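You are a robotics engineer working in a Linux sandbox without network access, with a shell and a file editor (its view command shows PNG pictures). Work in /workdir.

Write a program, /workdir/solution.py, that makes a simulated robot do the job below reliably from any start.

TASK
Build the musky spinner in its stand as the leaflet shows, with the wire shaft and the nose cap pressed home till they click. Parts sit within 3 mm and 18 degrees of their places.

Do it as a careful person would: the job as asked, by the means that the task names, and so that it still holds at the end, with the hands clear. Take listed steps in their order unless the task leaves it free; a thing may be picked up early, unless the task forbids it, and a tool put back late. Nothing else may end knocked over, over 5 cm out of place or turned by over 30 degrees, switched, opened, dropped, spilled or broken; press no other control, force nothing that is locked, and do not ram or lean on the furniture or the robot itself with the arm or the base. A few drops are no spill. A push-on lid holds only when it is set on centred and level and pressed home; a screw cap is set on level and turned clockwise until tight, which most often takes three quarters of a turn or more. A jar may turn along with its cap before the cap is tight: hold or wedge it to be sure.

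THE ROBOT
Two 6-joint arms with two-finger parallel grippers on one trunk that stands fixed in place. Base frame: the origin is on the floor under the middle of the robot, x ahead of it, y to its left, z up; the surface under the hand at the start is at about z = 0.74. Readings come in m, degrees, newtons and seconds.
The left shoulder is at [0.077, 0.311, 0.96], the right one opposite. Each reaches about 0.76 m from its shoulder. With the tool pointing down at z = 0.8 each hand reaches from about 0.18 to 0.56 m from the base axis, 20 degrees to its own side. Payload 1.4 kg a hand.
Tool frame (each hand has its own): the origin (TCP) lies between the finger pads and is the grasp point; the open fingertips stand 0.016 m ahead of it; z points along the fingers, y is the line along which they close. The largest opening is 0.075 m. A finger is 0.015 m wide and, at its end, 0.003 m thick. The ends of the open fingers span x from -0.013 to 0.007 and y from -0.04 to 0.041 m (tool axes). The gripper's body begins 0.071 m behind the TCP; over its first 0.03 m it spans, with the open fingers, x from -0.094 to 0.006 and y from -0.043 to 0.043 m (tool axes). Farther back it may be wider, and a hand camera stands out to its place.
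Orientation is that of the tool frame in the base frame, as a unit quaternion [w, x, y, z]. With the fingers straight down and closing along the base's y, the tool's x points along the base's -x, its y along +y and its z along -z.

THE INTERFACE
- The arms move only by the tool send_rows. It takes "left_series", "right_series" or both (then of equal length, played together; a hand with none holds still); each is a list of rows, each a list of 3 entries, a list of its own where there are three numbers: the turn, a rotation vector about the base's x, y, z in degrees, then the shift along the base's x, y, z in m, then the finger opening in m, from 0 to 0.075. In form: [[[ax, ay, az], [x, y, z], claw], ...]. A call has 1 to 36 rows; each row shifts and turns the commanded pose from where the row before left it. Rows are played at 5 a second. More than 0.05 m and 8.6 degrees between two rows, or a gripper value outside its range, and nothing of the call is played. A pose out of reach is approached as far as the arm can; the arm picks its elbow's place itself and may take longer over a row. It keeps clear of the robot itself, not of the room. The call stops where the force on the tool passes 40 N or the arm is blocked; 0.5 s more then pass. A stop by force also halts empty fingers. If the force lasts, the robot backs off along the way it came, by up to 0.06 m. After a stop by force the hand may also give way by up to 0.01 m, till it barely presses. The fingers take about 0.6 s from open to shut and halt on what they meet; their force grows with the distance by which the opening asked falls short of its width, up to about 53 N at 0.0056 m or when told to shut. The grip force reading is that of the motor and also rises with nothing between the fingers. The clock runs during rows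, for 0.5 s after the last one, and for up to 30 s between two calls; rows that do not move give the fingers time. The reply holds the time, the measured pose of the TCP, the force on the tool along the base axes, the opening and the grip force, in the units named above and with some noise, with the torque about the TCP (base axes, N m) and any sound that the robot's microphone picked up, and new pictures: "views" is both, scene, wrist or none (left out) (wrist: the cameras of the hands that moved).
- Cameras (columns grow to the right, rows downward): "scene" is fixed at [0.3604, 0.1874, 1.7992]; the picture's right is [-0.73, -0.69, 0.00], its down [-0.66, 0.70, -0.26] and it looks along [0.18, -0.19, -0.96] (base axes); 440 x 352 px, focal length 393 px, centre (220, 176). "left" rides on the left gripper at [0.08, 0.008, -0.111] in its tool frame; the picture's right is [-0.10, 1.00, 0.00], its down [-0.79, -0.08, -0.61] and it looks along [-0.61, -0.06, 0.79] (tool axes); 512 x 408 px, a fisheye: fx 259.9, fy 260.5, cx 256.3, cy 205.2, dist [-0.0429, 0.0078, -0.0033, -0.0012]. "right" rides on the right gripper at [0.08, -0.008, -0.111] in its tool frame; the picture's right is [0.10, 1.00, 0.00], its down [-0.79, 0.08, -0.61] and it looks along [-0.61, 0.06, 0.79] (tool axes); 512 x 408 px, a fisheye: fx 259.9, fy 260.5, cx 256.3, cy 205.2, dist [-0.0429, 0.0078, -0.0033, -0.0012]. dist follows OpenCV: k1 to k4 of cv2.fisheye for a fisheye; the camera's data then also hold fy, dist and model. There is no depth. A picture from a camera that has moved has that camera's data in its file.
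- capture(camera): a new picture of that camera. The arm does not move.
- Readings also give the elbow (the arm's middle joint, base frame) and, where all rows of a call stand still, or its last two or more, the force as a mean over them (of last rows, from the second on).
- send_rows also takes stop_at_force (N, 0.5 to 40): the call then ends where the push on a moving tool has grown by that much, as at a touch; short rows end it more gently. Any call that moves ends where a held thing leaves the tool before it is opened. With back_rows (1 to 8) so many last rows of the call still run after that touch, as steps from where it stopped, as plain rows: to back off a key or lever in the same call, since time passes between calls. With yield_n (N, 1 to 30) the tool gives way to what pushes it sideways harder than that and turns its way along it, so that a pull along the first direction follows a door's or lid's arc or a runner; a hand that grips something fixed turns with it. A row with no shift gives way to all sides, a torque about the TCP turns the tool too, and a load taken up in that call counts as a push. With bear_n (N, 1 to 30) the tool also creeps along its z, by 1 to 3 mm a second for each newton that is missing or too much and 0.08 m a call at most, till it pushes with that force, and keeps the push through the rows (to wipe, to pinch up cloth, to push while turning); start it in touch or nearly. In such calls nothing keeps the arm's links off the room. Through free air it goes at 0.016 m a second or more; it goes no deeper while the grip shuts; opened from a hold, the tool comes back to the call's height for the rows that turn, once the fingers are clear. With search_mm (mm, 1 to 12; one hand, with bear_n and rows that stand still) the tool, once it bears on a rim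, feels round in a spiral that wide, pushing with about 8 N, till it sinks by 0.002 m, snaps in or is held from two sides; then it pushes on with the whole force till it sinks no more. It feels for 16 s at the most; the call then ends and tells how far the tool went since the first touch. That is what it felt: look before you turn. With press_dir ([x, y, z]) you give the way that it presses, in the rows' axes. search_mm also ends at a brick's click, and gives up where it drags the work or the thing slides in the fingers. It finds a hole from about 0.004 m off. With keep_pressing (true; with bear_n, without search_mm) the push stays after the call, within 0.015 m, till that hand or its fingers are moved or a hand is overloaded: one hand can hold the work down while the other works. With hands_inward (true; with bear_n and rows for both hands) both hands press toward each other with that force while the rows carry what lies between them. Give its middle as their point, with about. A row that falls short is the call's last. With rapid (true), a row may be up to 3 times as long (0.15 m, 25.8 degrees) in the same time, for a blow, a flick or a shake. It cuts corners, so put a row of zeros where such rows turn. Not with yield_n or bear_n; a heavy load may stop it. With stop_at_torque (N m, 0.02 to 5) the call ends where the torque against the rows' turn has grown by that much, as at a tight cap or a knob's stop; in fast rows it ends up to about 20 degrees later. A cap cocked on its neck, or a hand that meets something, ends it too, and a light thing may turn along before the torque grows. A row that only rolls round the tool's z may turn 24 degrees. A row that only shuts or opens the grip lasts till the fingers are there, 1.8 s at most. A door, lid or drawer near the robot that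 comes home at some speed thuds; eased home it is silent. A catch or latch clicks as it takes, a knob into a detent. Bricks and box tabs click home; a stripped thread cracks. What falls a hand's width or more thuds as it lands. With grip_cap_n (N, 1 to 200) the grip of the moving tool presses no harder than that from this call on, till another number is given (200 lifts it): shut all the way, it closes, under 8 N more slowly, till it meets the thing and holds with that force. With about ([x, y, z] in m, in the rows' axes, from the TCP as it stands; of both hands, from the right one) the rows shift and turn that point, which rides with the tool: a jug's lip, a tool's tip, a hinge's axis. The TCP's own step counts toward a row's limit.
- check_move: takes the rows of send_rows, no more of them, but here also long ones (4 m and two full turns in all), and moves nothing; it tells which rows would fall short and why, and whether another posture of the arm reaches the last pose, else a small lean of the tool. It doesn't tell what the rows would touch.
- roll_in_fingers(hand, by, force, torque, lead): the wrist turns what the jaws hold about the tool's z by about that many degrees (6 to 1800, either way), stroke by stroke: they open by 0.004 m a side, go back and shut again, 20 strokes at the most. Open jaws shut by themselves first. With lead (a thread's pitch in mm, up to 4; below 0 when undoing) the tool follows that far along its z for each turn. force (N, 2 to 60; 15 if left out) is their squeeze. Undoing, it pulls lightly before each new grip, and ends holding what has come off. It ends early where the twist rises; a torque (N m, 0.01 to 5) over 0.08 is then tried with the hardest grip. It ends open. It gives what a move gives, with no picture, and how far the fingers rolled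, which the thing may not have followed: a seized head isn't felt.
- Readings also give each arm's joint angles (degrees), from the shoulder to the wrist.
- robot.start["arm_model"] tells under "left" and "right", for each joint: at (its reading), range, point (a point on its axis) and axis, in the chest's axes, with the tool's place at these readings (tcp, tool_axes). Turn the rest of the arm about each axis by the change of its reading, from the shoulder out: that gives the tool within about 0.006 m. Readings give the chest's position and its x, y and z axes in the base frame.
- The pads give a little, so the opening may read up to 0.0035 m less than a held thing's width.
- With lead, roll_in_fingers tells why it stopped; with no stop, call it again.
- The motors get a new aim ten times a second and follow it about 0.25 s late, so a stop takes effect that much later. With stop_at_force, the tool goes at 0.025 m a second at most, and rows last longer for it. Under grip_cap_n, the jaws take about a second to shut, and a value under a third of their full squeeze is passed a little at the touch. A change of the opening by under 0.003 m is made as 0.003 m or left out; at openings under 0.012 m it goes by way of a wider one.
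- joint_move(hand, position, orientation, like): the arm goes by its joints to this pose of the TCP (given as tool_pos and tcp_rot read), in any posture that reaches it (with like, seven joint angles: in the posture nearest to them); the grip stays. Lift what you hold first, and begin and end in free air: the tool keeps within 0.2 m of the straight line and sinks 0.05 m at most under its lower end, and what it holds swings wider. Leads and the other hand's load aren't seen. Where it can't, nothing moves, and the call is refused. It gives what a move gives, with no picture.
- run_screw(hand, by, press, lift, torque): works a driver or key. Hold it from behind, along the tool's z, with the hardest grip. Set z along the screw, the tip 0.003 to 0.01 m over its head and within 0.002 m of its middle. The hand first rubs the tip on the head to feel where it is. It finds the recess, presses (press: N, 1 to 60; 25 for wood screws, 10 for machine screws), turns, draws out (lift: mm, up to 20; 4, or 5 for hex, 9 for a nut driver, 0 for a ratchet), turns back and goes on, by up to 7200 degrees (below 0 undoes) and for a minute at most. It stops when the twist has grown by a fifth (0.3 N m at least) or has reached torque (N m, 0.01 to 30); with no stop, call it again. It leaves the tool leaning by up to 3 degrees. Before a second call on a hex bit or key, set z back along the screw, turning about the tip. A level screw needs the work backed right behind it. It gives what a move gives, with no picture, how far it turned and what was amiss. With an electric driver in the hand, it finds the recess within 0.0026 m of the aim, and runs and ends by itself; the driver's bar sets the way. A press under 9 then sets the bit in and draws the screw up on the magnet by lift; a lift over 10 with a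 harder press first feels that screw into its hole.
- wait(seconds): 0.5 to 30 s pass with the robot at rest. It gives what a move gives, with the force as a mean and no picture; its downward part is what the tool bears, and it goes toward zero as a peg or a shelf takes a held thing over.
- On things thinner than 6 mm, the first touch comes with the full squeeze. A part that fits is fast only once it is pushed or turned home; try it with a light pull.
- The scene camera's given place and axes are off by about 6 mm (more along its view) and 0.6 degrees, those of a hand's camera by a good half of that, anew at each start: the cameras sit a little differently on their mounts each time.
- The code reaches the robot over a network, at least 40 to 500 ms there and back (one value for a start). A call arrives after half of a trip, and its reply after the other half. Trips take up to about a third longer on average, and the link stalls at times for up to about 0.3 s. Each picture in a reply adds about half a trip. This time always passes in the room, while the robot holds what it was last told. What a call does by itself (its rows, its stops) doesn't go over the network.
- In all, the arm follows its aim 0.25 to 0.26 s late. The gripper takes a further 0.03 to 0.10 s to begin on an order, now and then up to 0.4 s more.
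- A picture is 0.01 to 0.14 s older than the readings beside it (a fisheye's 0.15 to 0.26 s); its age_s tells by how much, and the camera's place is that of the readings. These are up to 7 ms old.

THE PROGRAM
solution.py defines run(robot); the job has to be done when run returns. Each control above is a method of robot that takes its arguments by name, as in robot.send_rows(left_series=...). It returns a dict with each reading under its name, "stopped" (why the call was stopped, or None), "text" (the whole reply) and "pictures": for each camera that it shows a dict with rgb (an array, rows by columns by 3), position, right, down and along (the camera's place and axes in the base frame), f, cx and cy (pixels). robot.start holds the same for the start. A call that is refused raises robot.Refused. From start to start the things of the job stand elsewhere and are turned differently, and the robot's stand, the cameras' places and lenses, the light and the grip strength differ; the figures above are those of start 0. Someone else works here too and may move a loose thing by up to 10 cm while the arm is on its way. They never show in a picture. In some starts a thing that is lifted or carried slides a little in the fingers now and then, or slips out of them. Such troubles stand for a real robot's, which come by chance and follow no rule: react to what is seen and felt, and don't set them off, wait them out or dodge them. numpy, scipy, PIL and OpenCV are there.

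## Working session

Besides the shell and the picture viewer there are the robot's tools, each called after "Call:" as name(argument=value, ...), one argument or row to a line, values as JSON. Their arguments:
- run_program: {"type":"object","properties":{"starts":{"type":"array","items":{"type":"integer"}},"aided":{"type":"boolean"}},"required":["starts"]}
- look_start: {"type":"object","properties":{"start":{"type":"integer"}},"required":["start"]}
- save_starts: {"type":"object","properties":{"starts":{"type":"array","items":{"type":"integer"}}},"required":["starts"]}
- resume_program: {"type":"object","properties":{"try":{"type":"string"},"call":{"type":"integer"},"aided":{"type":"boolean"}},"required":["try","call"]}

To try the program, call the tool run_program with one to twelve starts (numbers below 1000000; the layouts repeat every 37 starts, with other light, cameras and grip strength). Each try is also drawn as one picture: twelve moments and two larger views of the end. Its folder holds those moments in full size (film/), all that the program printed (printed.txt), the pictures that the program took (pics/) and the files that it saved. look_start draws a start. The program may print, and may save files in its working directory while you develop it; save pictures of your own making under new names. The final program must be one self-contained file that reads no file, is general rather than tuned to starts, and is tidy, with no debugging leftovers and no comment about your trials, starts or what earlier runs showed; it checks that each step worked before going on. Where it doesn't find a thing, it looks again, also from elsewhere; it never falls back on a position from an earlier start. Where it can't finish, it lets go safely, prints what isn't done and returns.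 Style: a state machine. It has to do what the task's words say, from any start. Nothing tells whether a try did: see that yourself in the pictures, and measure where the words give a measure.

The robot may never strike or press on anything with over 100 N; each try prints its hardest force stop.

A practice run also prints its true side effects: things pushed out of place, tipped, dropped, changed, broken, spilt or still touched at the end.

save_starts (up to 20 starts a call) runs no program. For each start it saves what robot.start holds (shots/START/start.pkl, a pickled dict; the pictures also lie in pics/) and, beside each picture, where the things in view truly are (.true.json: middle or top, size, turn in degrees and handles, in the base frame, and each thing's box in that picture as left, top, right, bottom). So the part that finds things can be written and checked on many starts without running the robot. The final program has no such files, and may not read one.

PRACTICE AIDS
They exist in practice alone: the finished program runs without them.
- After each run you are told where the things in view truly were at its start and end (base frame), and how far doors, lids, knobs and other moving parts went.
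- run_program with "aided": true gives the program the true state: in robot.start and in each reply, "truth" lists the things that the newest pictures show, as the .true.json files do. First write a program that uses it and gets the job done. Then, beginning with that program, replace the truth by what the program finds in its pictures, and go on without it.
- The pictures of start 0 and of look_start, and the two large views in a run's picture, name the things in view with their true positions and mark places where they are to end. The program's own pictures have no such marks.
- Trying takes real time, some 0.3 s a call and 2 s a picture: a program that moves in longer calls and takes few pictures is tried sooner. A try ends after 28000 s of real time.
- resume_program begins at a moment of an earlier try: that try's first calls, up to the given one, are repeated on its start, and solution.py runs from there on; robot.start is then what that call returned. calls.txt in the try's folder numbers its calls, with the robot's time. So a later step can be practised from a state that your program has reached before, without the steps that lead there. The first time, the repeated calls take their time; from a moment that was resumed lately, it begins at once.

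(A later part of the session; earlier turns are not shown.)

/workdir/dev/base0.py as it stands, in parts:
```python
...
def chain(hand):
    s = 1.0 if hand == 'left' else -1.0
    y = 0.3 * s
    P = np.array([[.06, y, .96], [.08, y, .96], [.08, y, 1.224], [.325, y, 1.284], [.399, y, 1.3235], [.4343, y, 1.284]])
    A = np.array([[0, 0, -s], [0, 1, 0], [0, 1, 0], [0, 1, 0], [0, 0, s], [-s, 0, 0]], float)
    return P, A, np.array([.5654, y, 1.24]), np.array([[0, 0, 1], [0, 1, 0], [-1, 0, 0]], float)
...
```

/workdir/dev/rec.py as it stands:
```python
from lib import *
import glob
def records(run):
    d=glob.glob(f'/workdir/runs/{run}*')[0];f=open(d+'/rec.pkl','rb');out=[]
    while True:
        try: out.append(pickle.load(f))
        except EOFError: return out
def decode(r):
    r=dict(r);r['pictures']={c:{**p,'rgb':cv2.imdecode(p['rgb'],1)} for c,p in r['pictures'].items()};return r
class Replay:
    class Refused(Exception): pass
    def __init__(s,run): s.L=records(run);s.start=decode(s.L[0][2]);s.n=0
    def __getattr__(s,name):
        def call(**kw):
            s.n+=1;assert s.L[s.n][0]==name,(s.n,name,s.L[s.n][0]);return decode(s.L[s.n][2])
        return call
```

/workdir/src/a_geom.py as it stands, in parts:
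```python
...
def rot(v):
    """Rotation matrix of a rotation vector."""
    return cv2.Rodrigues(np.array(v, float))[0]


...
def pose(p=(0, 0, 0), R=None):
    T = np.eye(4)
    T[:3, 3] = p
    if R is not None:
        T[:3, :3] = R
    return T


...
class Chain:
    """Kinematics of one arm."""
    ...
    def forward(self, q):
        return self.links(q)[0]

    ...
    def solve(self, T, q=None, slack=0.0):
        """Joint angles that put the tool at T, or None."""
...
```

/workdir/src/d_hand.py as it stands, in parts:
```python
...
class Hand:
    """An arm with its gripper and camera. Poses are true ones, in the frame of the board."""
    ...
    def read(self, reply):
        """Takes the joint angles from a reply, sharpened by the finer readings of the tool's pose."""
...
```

Call:
run_program(
  starts=[0],
)

```text
start 0: the program ran to its end; ended at 225 s after 97 calls; force stops 0; side effects: sp shaft is still touched; picture: runs/014_start0/film.png
truly, at the start (base frame, m): wire stand middle [0.464, 0.029, 0.78], turned 106.0 degrees; silicone skirt middle [0.463, 0.35, 0.773], turned 39.0 degrees; bullet weight middle [0.45, 0.201, 0.774], turned -87.0 degrees; glass bead middle [0.455, -0.059, 0.769], turned -87.0 degrees; brass body middle [0.466, 0.272, 0.776], turned -87.0 degrees; glass bead middle [0.459, -0.129, 0.769], turned -87.0 degrees; large twin spoon middle [0.712, -0.172, 0.77], turned 167.0 degrees; glass bead middle [0.525, -0.055, 0.769], turned -87.0 degrees; glass bead middle [0.529, -0.125, 0.769], turned -87.0 degrees; small twin spoon middle [0.492, 0.128, 0.76], turned -110.0 degrees; wire shaft middle [0.63, 0.206, 0.865], turned -87.0 degrees; nose cap middle [0.53, 0.216, 0.776], turned -87.0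 degrees; teal t-shirt middle [0.526, 0.514, 0.779], its own corners (two of the hem, then the upper outer ends) [[0.521, 0.434, 0.746], [0.503, 0.509, 0.745], [0.624, 0.531, 0.745], [0.453, 0.453, 0.747]], the middle of its top edge [0.579, 0.606, 0.746], 17% lying open; shallow basket middle [0.536, 0.505, 0.78], turned 0.0 degrees; folded teal t-shirt middle [0.532, -0.352, 0.792], turned -90.0 degrees; spinner kit board middle [0.548, 0.076, 0.77], turned -87.0 degrees
truly, at the end (base frame, m): wire stand middle [0.465, 0.028, 0.78], turned 106.0 degrees; silicone skirt middle [0.463, 0.35, 0.773], turned 39.0 degrees; bullet weight middle [0.451, 0.201, 0.774], turned -87.0 degrees; glass bead middle [0.455, -0.059, 0.769], turned -87.0 degrees; brass body middle [0.467, 0.272, 0.776], turned -87.0 degrees; glass bead middle [0.459, -0.129, 0.769], turned -87.0 degrees; large twin spoon middle [0.705, -0.231, 0.754], turned 179.0 degrees; glass bead middle [0.525, -0.055, 0.769], turned -87.0 degrees; glass bead middle [0.529, -0.125, 0.769], turned -87.0 degrees; small twin spoon middle [0.492, 0.128, 0.76], turned -110.0 degrees; wire shaft middle [0.465, 0.028, 0.903], turned -116.0 degrees; nose cap middle [0.53, 0.216, 0.776], turned -87.0 degrees; spinner kit board middle [0.548, 0.076, 0.77], turned -87.0 degrees; folded teal t-shirt middle [0.532, -0.352, 0.792], turned -90.0 degrees; folded teal t-shirt middle [0.539, -0.353, 0.75], turned -91.0 degrees; folded teal t-shirt middle [0.537, -0.357, 0.771], turned -89.0 degrees

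  File "solution.py", line 1700, in g
    try: return f(self, *a, **k)
                ~^^^^^^^^^^^^^^^
  File "solution.py", line 754, in play_rows
    raise Trouble(reply['stopped'])
<run_path>.Trouble: stopped in row 4 (left hand): the arm was blocked; the commanded pose is now the measured one
```

```bash
cd /workdir && cat $(ls -d runs/* | tail -1)/log.txt | cut -c1-220
```

```text
[0] t=0 cpu=1 survey  
[32] t=120 cpu=13 find  
[32] t=120 cpu=21 choose  
[32] t=120 cpu=22 fetch wire shaft left lean 58 cost 1.1 q [ 10.  41. 112. -33.  92.   0.]
   [33] register 228 [-0.55  0.45  1.06  0.06 -0.05 -0.18] part 0.99(78) [-0.15 -0.25 -0.06  0.02 -0.    0.  ]
      [34] glide miss [ 1.34  0.39 -0.43] [ 0.17  0.17 -0.03] F [-2.5  0.1 -0.2] fr [0.17 0.32 0.32 0.32 0.26 0.26]
      [35] glide miss [-1.29 -0.19 -1.43] [-0.11 -0.06  0.02] F [ 3.2 -0.2 -1.5] fr [0.16 0.33 0.3  0.3  0.26 0.25]
      [36] glide miss [0.43 0.22 1.69] [ 0.01 -0.33 -0.27] F [-1.8 -0.4  2. ] fr [0.16 0.33 0.3  0.3  0.26 0.25]
      [37] glide miss [0.49 0.88 0.87] [0.1  0.12 0.28] F [ 0.   0.1 -0.9] fr [0.17 0.34 0.28 0.28 0.24 0.24]
      [38] glide miss [-1.69 -1.39 -1.37] [-0.14  0.24  0.02] F [2.7 0.6 0.5] fr [0.15 0.34 0.27 0.28 0.25 0.24]
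      [39] glide miss [ 0.3  -0.79  0.79] [ 0.03  0.04 -0.15] F [-1.3  0.4 -0.3] fr [0.16 0.34 0.25 0.28 0.24 0.23]
      [40] glide miss [-0.22  2.03 -0.84] [ 0.02 -0.14  0.17] F [ 1.4 -0.8  1.7] fr [0.14 0.33 0.23 0.27 0.24 0.23]
      [41] glide miss [-1.1  -0.36 -0.54] [ 0.08  0.16 -0.03] F [-1.   0.2 -0.5] fr [0.13 0.32 0.25 0.25 0.24 0.23]
      [43] glide miss [-0.51  0.23 -2.96] [0.   0.29 0.13] F [-0.4  0.8 -1.6] fr [0.13 0.34 0.25 0.25 0.24 0.23]
      [44] glide miss [-0.28 -0.74  0.34] [ 0.06  0.25 -0.14] F [ 3.9 -0.6 -2.1] fr [0.13 0.34 0.25 0.25 0.24 0.23]
   [44] held 0.77(95) [-0.13 -0.03 -0.31  0.21 -0.4   0.  ] opening 14.7
[44] t=156 cpu=22 offer wire shaft 
[46] t=164 cpu=23 align wire shaft 
   [48] observe foot [ -0.05  -0.12 102.74] tilt [-0.35  0.55] part 0.76(95)/0.78(23) [-0.1   0.11 -0.01 -0.1  -0.03 -0.  ] col 0.71(144)/0.96(138) [0.8  0.08 0.38 0.15 0.27 0.  ]
      [49] glide miss [ 0.19 -0.47 -3.46] [0.17 0.05 0.27] F [-2.6  2.4  1. ] fr [0.11 0.32 0.25 0.23 0.22 0.24]
      [50] glide miss [ 0.01 -0.9  -1.03] [-0.04 -0.06 -0.33] F [-0.5 -0.1 -2. ] fr [0.11 0.31 0.25 0.22 0.21 0.23]
      [51] glide miss [-0.46  1.77 -1.9 ] [0.05 0.49 0.47] F [ 1.3 -1.3 -3.2] fr [0.11 0.31 0.24 0.2  0.19 0.21]
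      [52] glide miss [ 1.21 -1.9   3.08] [-0.25 -0.41 -0.11] F [-0.7  1.6 -3.4] fr [0.1  0.3  0.23 0.19 0.19 0.2 ]
      [53] glide miss [-0.92  2.72 -3.84] [0.5  0.52 0.13] F [-4.   1.9  2.1] fr [0.09 0.28 0.21 0.17 0.19 0.2 ]
      [54] glide miss [ 1.55 -0.63  1.95] [-0.36 -0.1   0.22] F [-0.8  0.   1.4] fr [0.09 0.27 0.19 0.17 0.19 0.19]
      [55] glide miss [-0.29 -0.88  0.5 ] [-0.05 -0.32 -0.2 ] F [ 3.1 -1.6 -0.1] fr [0.09 0.28 0.17 0.17 0.19 0.17]
   [57] observe foot [-0.74  0.75 85.65] tilt [-0.65  0.16] part 0.80(95)/0.67(21) [ 0.11 -0.08 -0.05 -0.01 -0.04 -0.  ] col 0.66(159)/0.97(134) [ 0.5  -1.68 -0.7   0.09  0.29  0.  ]
      [58] glide miss [-0.53 -0.22  0.66] [-0.05 -0.08 -0.15] F [ 1.7 -0.1  0.8] fr [0.09 0.29 0.19 0.18 0.19 0.18]
      [59] glide miss [0.24 0.6  0.06] [-0.04  0.07  0.05] F [-1.8  0.2 -0.8] fr [0.09 0.3  0.19 0.17 0.21 0.18]
      [60] glide miss [0.78 0.26 0.38] [-0.02  0.02  0.13] F [ 1.2 -0.8 -1.1] fr [0.09 0.3  0.19 0.19 0.21 0.18]
      [61] glide miss [ 0.19 -0.02 -0.55] [-0.12 -0.01  0.11] F [ 0.1 -1.   0. ] fr [0.1  0.3  0.18 0.17 0.21 0.18]
   [63] observe foot [ 0.27 -0.42 83.85] tilt [-0.27  0.41] part 0.77(95)/0.89(21) [ 0.12 -0.14  0.07 -0.21 -0.15  0.01] col 0.69(159)/0.97(134) [0.03 0.24 0.18 0.09 0.11 0.  ]
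      [64] glide miss [-0.75 -0.53  0.64] [ 0.08 -0.23 -0.1 ] F [ 0.5 -0.2 -2.6] fr [0.1  0.28 0.2  0.19 0.21 0.16]
      [65] glide miss [-1.08 -0.92 -0.02] [-0.02  0.2  -0.01] F [0.6 0.3 1.4] fr [0.11 0.28 0.19 0.17 0.22 0.14]
      [66] glide miss [-0.36  0.26 -0.55] [ 0.17  0.13 -0.09] F [-0.3  0.4  0.2] fr [0.11 0.28 0.2  0.19 0.21 0.13]
      [67] glide miss [1.49 0.44 1.32] [-0.33 -0.2   0.33] F [ 0.1 -0.3 -2.3] fr [0.11 0.28 0.19 0.17 0.2  0.13]
      [68] glide miss [0.48 0.01 0.04] [-0.21  0.03 -0.05] F [ 0.5 -0.7  2.7] fr [0.13 0.28 0.19 0.19 0.18 0.14]
      [69] glide miss [-0.44  0.9  -0.98] [0.34 0.2  0.03] F [-1.8  0.7 -0.9] fr [0.13 0.28 0.19 0.17 0.17 0.14]
   [71] observe foot [-1.3  -0.37 83.58] tilt [ 0.52 -0.55] part 0.78(95)/0.40(21) [-0.02 -0.03 -0.04  0.13  0.26 -0.  ] col 0.69(156)/0.96(134) [ 0.79  1.29 -0.1  -0.08 -0.07  0.  ]
      [72] glide miss [ 1.18 -1.61  1.97] [-0.26 -0.09 -0.17] F [ 1.1 -1.3 -0.9] fr [0.13 0.28 0.21 0.19 0.15 0.14]
      [73] glide miss [ 0.03 -0.13 -0.03] [ 0.09 -0.11 -0.04] F [-1.5  0.9 -0.3] fr [0.12 0.28 0.21 0.18 0.14 0.14]
   [75] observe foot [ 0.94 -0.12 84.57] tilt [-0.33 -0.07] part 0.77(95)/0.62(21) [ 0.11 -0.09 -0.   -0.11 -0.14  0.  ] col 0.35(162)/0.97(134) [-0.8  -0.15 -0.1  -0.08  0.08  0.  ]
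      [76] glide miss [ 0.37 -0.05 -0.32] [-0.03 -0.09  0.09] F [ 0.6 -1.5 -1.7] fr [0.12 0.29 0.21 0.2  0.16 0.13]
      [77] glide miss [-0.66  0.05 -0.78] [ 0.07  0.14 -0.12] F [-2.4  1.3  0.8] fr [0.12 0.29 0.21 0.19 0.15 0.13]
      [78] glide miss [ 1.15 -0.43  2.4 ] [-0.11 -0.48 -0.02] F [-1.7  0.1 -1.1] fr [0.12 0.27 0.21 0.17 0.14 0.13]
      [79] glide miss [-0.83  0.53 -1.79] [ 0.18  0.21 -0.04] F [ 0.6 -0.2  1. ] fr [0.12 0.26 0.21 0.16 0.14 0.14]
      [80] glide miss [-0.19 -0.28 -0.19] [ 0.02 -0.01 -0.17] F [-0.6  0.9 -2.1] fr [0.12 0.26 0.21 0.16 0.14 0.14]
   [82] observe foot [ 0.33 -0.57 83.68] tilt [ 0.13 -0.07] part 0.74(95)/0.85(21) [-0.02  0.03  0.02  0.03  0.04  0.01] col 0.64(158)/0.96(134) [-0.52  0.32  0.65 -0.02 -0.1   0.  ]
[82] t=202 cpu=24 thread wire shaft 
      [83] glide miss [-0.4   0.46 -1.25] [ 0.25  0.23 -0.06] F [-2.7  1.4  0.9] fr [0.13 0.25 0.22 0.18 0.14 0.14]
   [85] observe foot [-0.91  1.02 73.48] tilt [-0.08  0.09] part 0.83(81)/0.63(16) [ 0.17 -0.18  0.01 -0.3  -0.25  0.  ] col 0.63(174)/0.96(134) [ 0.68 -0.74 -0.23  0.04  0.06  0.  ]
[85] t=205 cpu=24 lower wire shaft 
      [86] glide miss [-0.49 -1.11  1.08] [-0.04 -0.26 -0.1 ] F [0.4 0.2 0.9] fr [0.11 0.27 0.21 0.16 0.13 0.14]
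[86] t=208 cpu=24 press wire shaft 
      [87] press [-88.22 -43.51  72.44] F [0.8 0.6 1.1] lag [ 0.12  0.31  0.04  0.16  0.23 -0.02] op 14.5
      [88] press [-88.05 -43.57  71.37] F [-0.1  0.7  2.9] lag [ 0.16  1.07  0.68  1.36  0.3  -0.04] op 14.5
      [89] press [-88.11 -43.45  70.63] F [-0.2  0.7  4.8] lag [ 0.14  1.83  0.73  3.75  0.38 -0.02] op 14.5
      [90] press [-88.3  -43.31  69.8 ] F [-1.5  1.4  7.4] lag [0.28 2.7  1.34 4.8  0.55 0.06] op 14.5
      [91] press [-88.7  -43.    68.82] F [-3.5  2.4 10. ] lag [0.16 3.47 1.42 7.02 0.61 0.01] op 14.5
      [92] press [-88.93 -42.66  67.85] F [-4.4  2.3 13.8] lag [ 0.13  4.29  1.86  8.44  0.61 -0.16] op 14.5
      [93] press [-88.93 -42.59  66.54] F [-5.6  4.6 17.8] lag [ 0.13  4.96  2.26 10.19  0.68 -0.15] op 14.5
      [94] press [-90.02 -42.81  64.84] F [-6.5  5.4 19.3] lag [-0.    5.65  2.49 12.08  0.69 -0.14] op 14.5
   [95] TEXT heard: snap
      [95] press [-90.55 -42.61  63.48] F [-6.8  4.2 20.6] lag [-0.01  6.34  2.72 14.07  0.78 -0.3 ] op 14.5
      [96] press [-91.19 -42.33  61.5 ] F [-5.6  3.6 21.8] lag [ 0.06  7.    3.16 15.55  0.94 -0.29] op 14.5
   [97] TEXT stopped in row 4 (left hand): the arm was blocked; the commanded pose is now the measured one
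      [97] press [-87.94 -44.7   69.54] F [-1.6  1.7  3.2] lag [0. 0. 0. 0. 0. 0.] op 14.5
Traceback (most recent call last):
  File "solution.py", line 1746, in run
    else: Job(R).run()
          ~~~~~~~~~~^^
  File "solution.py", line 1392, in run
    state = self.advance(state)
  File "solution.py", line 1736, in advance
    return _advance(job, state)
  File "solution.py", line 1395, in advance
    return state()
  File "solution.py", line 1599, in press
    hand.play_rows(np.linspace(hand.aim, aim + force * push, 4)[1:], hold=1)
    ~~~~~~~~~~~~~~^^^^^^^^^^^^^^^^^^^^^^^^^^^^^^^^^^^^^^^^^^^^^^^^^^^^^^^^^^
  File "solution.py", line 1700, in g
    try: return f(self, *a, **k)
                ~^^^^^^^^^^^^^^^
  File "solution.py", line 754, in play_rows
    raise Trouble(reply['stopped'])
<run_path>.Trouble: stopped in row 4 (left hand): the arm was blocked; the commanded pose is now the measured one
```

```bash
cd /workdir/dev && D=../runs/014_start0/fits; ls $D; python - <<'EOF'
import cv2,numpy as np,glob
D='../runs/014_start0/fits/'
ims=[cv2.imread(D+f) for f in ('057_observe.png','071_observe.png','075_observe.png')]
a=np.hstack(ims);b=np.hstack([cv2.imread(D+f) for f in ('033_pick.png',)]);c=cv2.imread(D+'044_held.png');f=cv2.imread(sorted(glob.glob('../runs/014_start0/pics/*right.png'))[-1])[::-1,::-1]
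W=np.zeros((360+420,a.shape[1],3),np.uint8);W[:360]=a;W[360:,:420]=b;W[360:720,420:780]=c;W[360:360+408,780:780+512]=f;cv2.imwrite('/tmp/m.png',W)
EOF
cat > g7.py <<'EOF'
from rec import *
def joint_log(run,name):
    L=records(run);H=Hand.__new__(Hand);H.name=name;H.chain=Chain(1 if name=='left' else -1);H.q=None;H.play=np.zeros(6);H.read(L[0][2]);aim=H.q.copy();T=H.chain.forward(aim);out=[]
    for nm,kw,r in L[1:]:
        if name+'_series' not in kw: continue
        aims=[]
        for a,d,c in kw[name+'_series']:
            T=pose(T[:3,3]+np.round(d,4),rot(np.radians(a))@T[:3,:3]);aim=H.chain.solve(T,aim,slack=.3);aims.append(aim)
        q0=H.q;H.read(r);out.append((r['n'],np.array(aims),q0,H.q))
        if r['stopped']: aim=H.q;T=H.chain.forward(aim)
    return out
if __name__=='__main__':
  np.set_printoptions(precision=2,formatter={'float':lambda x:'%5.2f'%x})
  O=joint_log(sys.argv[1],sys.argv[2]);last=None
  for n,aims,q0,q in O:
    if last is not None and int(sys.argv[3])<=n<=int(sys.argv[4]): print(n,len(aims),'daim',np.degrees(aims[-1]-last),'dq',np.degrees(q-q0),'lag',np.degrees(aims[-1]-q))
    last=aims[-1]
EOF
python g7.py 014 left 49 80
```

```text
033_pick.png
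044_held.png
048_observe.png
057_observe.png
063_observe.png
071_observe.png
075_observe.png
082_observe.png
085_observe.png
49 6 daim [ 0.05  2.77  0.28 -1.76  0.66 -0.10] dq [ 0.26  2.79  0.23 -2.27  0.67  0.01] lag [ 0.07  0.13  0.14 -0.18  0.09 -0.08]
50 2 daim [-0.57  0.44  0.32 -0.84 -0.78 -0.14] dq [-0.40  0.49  0.31 -0.99 -0.77 -0.35] lag [-0.09  0.09  0.16 -0.03  0.09  0.13]
51 2 daim [ 0.12 -0.80  0.01  0.65  0.67  0.64] dq [-0.12 -0.21  0.12  0.57  0.51  0.64] lag [ 0.14 -0.50  0.05  0.06  0.25  0.13]
52 2 daim [ 0.35 -0.04 -0.56 -0.56 -0.57 -0.74] dq [ 0.46 -0.22 -0.36 -0.30 -0.20 -0.50] lag [ 0.04 -0.32 -0.15 -0.20 -0.12 -0.11]
53 3 daim [-0.52  0.71  0.63  0.42  0.20  0.19] dq [-0.53  0.38  0.42  0.40 -0.04 -0.08] lag [ 0.05  0.00  0.06 -0.18  0.12  0.16]
54 3 daim [ 0.53 -0.71 -0.52 -0.58 -0.04  0.30] dq [ 0.34 -0.28 -0.38 -0.37  0.01  0.45] lag [ 0.23 -0.43 -0.08 -0.39  0.07  0.01]
55 2 daim [ 0.05  0.58  0.55  0.16  0.01 -0.62] dq [ 0.21  0.03  0.40 -0.40  0.03 -0.51] lag [ 0.08  0.13  0.07  0.18  0.05 -0.10]
58 2 daim [-0.04  0.34 -1.10  0.95  0.03  0.68] dq [ 0.02  0.19 -0.68  0.99 -0.09  0.32] lag [ 0.02  0.28 -0.35  0.14  0.18  0.26]
59 2 daim [-0.34  0.10 -0.08  0.05  0.26 -0.20] dq [-0.38  0.11 -0.11  0.11  0.01  0.10] lag [ 0.06  0.27 -0.33  0.07  0.43 -0.04]
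60 2 daim [ 0.47  0.03  0.19 -0.37  0.11  0.09] dq [ 0.28  0.05 -0.16  0.08  0.17  0.02] lag [ 0.26  0.25  0.02 -0.38  0.37  0.03]
61 2 daim [ 0.05 -0.29  0.17 -0.09 -0.21  0.02] dq [ 0.06  0.11  0.22 -0.42  0.00  0.08] lag [ 0.24 -0.16 -0.03 -0.05  0.16 -0.02]
64 2 daim [-0.09 -0.38 -0.74  1.32  0.01 -0.37] dq [ 0.17 -0.35 -0.24  0.94  0.18 -0.40] lag [-0.02 -0.19 -0.53  0.33 -0.02  0.00]
65 2 daim [-0.39  0.67 -0.11  0.09 -0.28  0.47] dq [-0.25  0.10 -0.22  0.38 -0.16  0.39] lag [-0.16  0.38 -0.42  0.04 -0.13  0.08]
66 2 daim [-0.11  0.05  0.41 -0.50 -0.06 -0.49] dq [-0.17  0.06 -0.00  0.02 -0.13 -0.37] lag [-0.10  0.37 -0.01 -0.48 -0.05 -0.04]
67 2 daim [ 0.12 -0.28  0.04 -0.17  0.54  0.41] dq [-0.13 -0.06  0.10 -0.62  0.20  0.39] lag [ 0.14  0.16 -0.07 -0.03  0.29 -0.02]
68 2 daim [ 0.37  0.28 -0.42  0.56 -0.53 -0.46] dq [ 0.19  0.12 -0.04  0.18 -0.39 -0.22] lag [ 0.33  0.32 -0.44  0.34  0.15 -0.26]
69 2 daim [ 0.12 -0.60  0.19  0.13  0.60  0.15] dq [ 0.18 -0.07 -0.07  0.61  0.42 -0.18] lag [ 0.27 -0.21 -0.19 -0.13  0.33  0.08]
72 2 daim [-0.74  0.27  0.63 -1.42 -0.68 -0.16] dq [-0.50  0.00  0.10 -1.08 -0.61 -0.01] lag [ 0.03  0.05  0.34 -0.47  0.26 -0.07]
73 2 daim [ 0.51  0.00  0.25 -0.11  0.55 -0.01] dq [ 0.32  0.02  0.40 -0.22  0.41 -0.13] lag [ 0.22  0.04  0.19 -0.36  0.40  0.05]
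76 2 daim [-0.11 -0.38 -0.21  0.68 -0.46  0.29] dq [-0.03 -0.01  0.02  0.13 -0.03  0.32] lag [ 0.14 -0.33 -0.03  0.20 -0.03  0.02]
77 2 daim [-0.03 -0.08  0.01  0.16 -0.11 -0.12] dq [-0.07 -0.07  0.02  0.30 -0.27 -0.10] lag [ 0.19 -0.34 -0.04  0.06  0.13  0.00]
78 2 daim [-0.08 -0.03 -0.23 -0.43  0.44 -0.10] dq [-0.02 -0.23 -0.05 -0.32  0.28 -0.16] lag [ 0.13 -0.13 -0.22 -0.05  0.29  0.06]
79 2 daim [-0.01  0.68  0.20  0.51 -0.41  0.22] dq [-0.03  0.32  0.10  0.30 -0.17  0.18] lag [ 0.15  0.22 -0.12  0.15  0.05  0.11]
80 2 daim [-0.02 -0.62 -0.19 -0.37  0.14 -0.15] dq [-0.02 -0.09 -0.09 -0.09 -0.13 -0.10] lag [ 0.14 -0.30 -0.22 -0.12  0.32  0.05]
```

View /tmp/m.png

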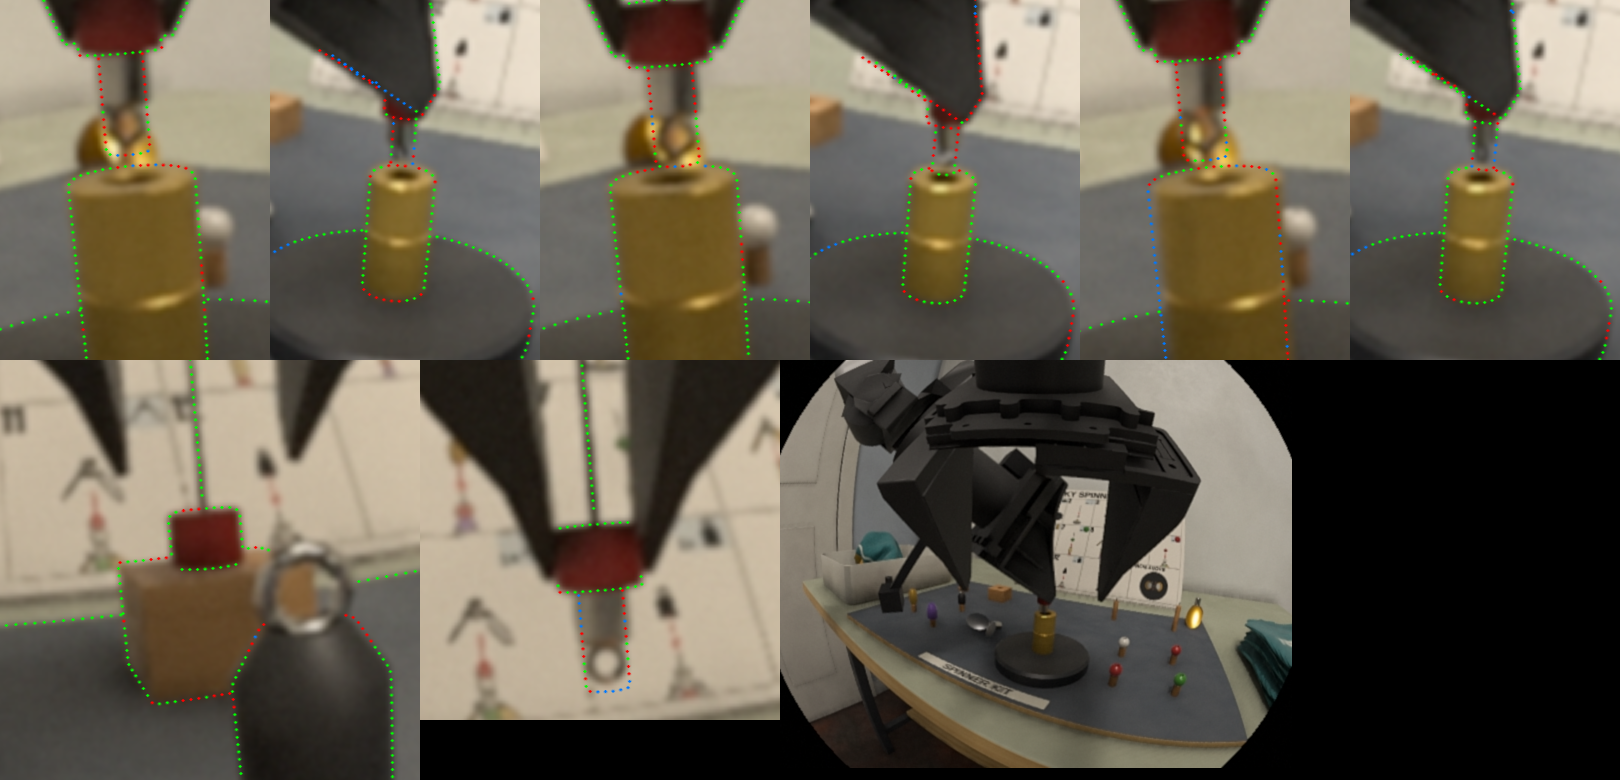

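```bash
cd /workdir && ls -la src dev runs | head -100 && wc -l src/*.py
```

```text
dev:
total 1968
drwxr-xr-x 2 agent agent    4096 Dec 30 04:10 .
drwxr-xr-x 9 agent agent    4096 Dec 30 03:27 ..
-rw-r--r-- 1 agent agent    1262 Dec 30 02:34 an2.py
-rw-r--r-- 1 agent agent     477 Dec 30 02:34 an2b.py
-rw-r--r-- 1 agent agent     638 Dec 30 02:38 an3.py
-rw-r--r-- 1 agent agent     401 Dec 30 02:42 an3b.py
-rw-r--r-- 1 agent agent     599 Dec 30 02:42 an4.py
-rw-r--r-- 1 agent agent    1458 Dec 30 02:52 an6.py
-rw-r--r-- 1 agent agent    2442 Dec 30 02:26 base0.py
-rw-r--r-- 1 agent agent 1668684 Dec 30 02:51 cal1.pkl
-rw-r--r-- 1 agent agent    5316 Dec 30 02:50 cal1.py
-rw-r--r-- 1 agent agent    1501 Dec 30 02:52 cal2.pkl
-rw-r--r-- 1 agent agent    3832 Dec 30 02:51 cal2.py
-rw-r--r-- 1 agent agent    2290 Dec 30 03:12 f1.py
-rw-r--r-- 1 agent agent     362 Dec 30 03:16 f2.py
-rw-r--r-- 1 agent agent    3009 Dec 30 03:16 f3.py
-rw-r--r-- 1 agent agent    2724 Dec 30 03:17 f4.py
-rw-r--r-- 1 agent agent    2665 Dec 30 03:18 f5.py
-rw-r--r-- 1 agent agent    1773 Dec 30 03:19 f6.py
-rw-r--r-- 1 agent agent    2328 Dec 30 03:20 f7.py
-rw-r--r-- 1 agent agent    1172 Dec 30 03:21 f8.py
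-rw-r--r-- 1 agent agent    2161 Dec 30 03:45 g1.py
-rw-r--r-- 1 agent agent     476 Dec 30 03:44 g2.py
-rw-r--r-- 1 agent agent    1113 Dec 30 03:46 g3.py
-rw-r--r-- 1 agent agent     972 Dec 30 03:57 g4.py
-rw-r--r-- 1 agent agent     922 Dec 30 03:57 g5.py
-rw-r--r-- 1 agent agent     775 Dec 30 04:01 g6.py
-rw-r--r-- 1 agent agent     974 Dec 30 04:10 g7.py
-rw-r--r-- 1 agent agent    6742 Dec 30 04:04 hook.py
-rw-r--r-- 1 agent agent     804 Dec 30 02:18 kin0.py
-rw-r--r-- 1 agent agent    1277 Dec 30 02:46 kitgeo.py
-rw-r--r-- 1 agent agent    1653 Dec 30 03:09 lib.py
-rw-r--r-- 1 agent agent     678 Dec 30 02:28 mont.py
-rw-r--r-- 1 agent agent    1129 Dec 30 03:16 mounts.pkl
-rw-r--r-- 1 agent agent    1780 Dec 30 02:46 mv0.py
-rw-r--r-- 1 agent agent     559 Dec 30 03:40 p1.py
-rw-r--r-- 1 agent agent    1307 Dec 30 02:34 plot.py
-rw-r--r-- 1 agent agent     685 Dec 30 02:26 reach.py
-rw-r--r-- 1 agent agent     633 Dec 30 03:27 rec.py
-rw-r--r-- 1 agent agent  112940 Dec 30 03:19 reg.pkl
-rw-r--r-- 1 agent agent    1555 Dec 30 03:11 shapefit.py
-rw-r--r-- 1 agent agent    6880 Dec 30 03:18 shapes.pkl
-rw-r--r-- 1 agent agent    1208 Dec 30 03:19 shapes2.pkl
-rw-r--r-- 1 agent agent    3228 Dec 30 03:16 shp.py
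-rw-r--r-- 1 agent agent     910 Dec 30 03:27 t1.py
-rw-r--r-- 1 agent agent    2340 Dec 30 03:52 t2.py
-rw-r--r-- 1 agent agent     773 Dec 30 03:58 t3.py
-rw-r--r-- 1 agent agent    2430 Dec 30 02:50 vis0.py
-rw-r--r-- 1 agent agent    1463 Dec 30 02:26 x1.py
-rw-r--r-- 1 agent agent     802 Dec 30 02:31 x2.py
-rw-r--r-- 1 agent agent    1515 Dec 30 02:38 x3.py
-rw-r--r-- 1 agent agent    1208 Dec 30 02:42 x4.py
-rw-r--r-- 1 agent agent    1408 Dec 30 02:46 x5.py
-rw-r--r-- 1 agent agent     843 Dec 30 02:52 x6.py
-rw-r--r-- 1 agent agent    3107 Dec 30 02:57 x7.py

runs:
total 76
drwxr-xr-x 19 agent agent 4096 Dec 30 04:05 .
drwxr-xr-x  9 agent agent 4096 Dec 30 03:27 ..
drwxr-xr-x  4 agent agent 4096 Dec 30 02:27 003_start0
drwxr-xr-x  4 agent agent 4096 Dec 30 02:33 004_start0
drwxr-xr-x  4 agent agent 4096 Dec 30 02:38 005_start1
drwxr-xr-x  4 agent agent 4096 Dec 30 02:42 006_start1
drwxr-xr-x  4 agent agent 4096 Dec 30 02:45 007_start1
drwxr-xr-x  4 agent agent 4096 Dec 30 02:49 008_start0
drwxr-xr-x  4 agent agent 4096 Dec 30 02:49 008_start5
drwxr-xr-x  4 agent agent 4096 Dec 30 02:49 008_start7
drwxr-xr-x  4 agent agent 4096 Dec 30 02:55 009_start0
drwxr-xr-x  4 agent agent 4096 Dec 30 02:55 009_start7
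drwxr-xr-x  4 agent agent 4096 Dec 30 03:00 010_start7
drwxr-xr-x  4 agent agent 4096 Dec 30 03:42 011_start0
drwxr-xr-x  4 agent agent 4096 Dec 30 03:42 011_start2
drwxr-xr-x  4 agent agent 4096 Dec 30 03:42 011_start3
drwxr-xr-x  4 agent agent 4096 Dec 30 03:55 012_start0
drwxr-xr-x  4 agent agent 4096 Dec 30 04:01 013_start0
drwxr-xr-x  6 agent agent 4096 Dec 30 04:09 014_start0

src:
total 100
drwxr-xr-x 2 agent agent  4096 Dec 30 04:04 .
drwxr-xr-x 9 agent agent  4096 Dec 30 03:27 ..
-rw-r--r-- 1 agent agent  4947 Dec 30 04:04 a_geom.py
-rw-r--r-- 1 agent agent  8371 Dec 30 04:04 b_shapes.py
-rw-r--r-- 1 agent agent 14195 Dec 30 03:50 c_vision.py
-rw-r--r-- 1 agent agent 16390 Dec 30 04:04 d_hand.py
-rw-r--r-- 1 agent agent 17402 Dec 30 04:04 e_bench.py
-rw-r--r-- 1 agent agent  3872 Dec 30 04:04 f_plan.py
-rw-r--r-- 1 agent agent 12192 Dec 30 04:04 g_job.py
  158 src/a_geom.py
  158 src/b_shapes.py
  302 src/c_vision.py
  323 src/d_hand.py
  335 src/e_bench.py
   81 src/f_plan.py
  280 src/g_job.py
 1637 total
```

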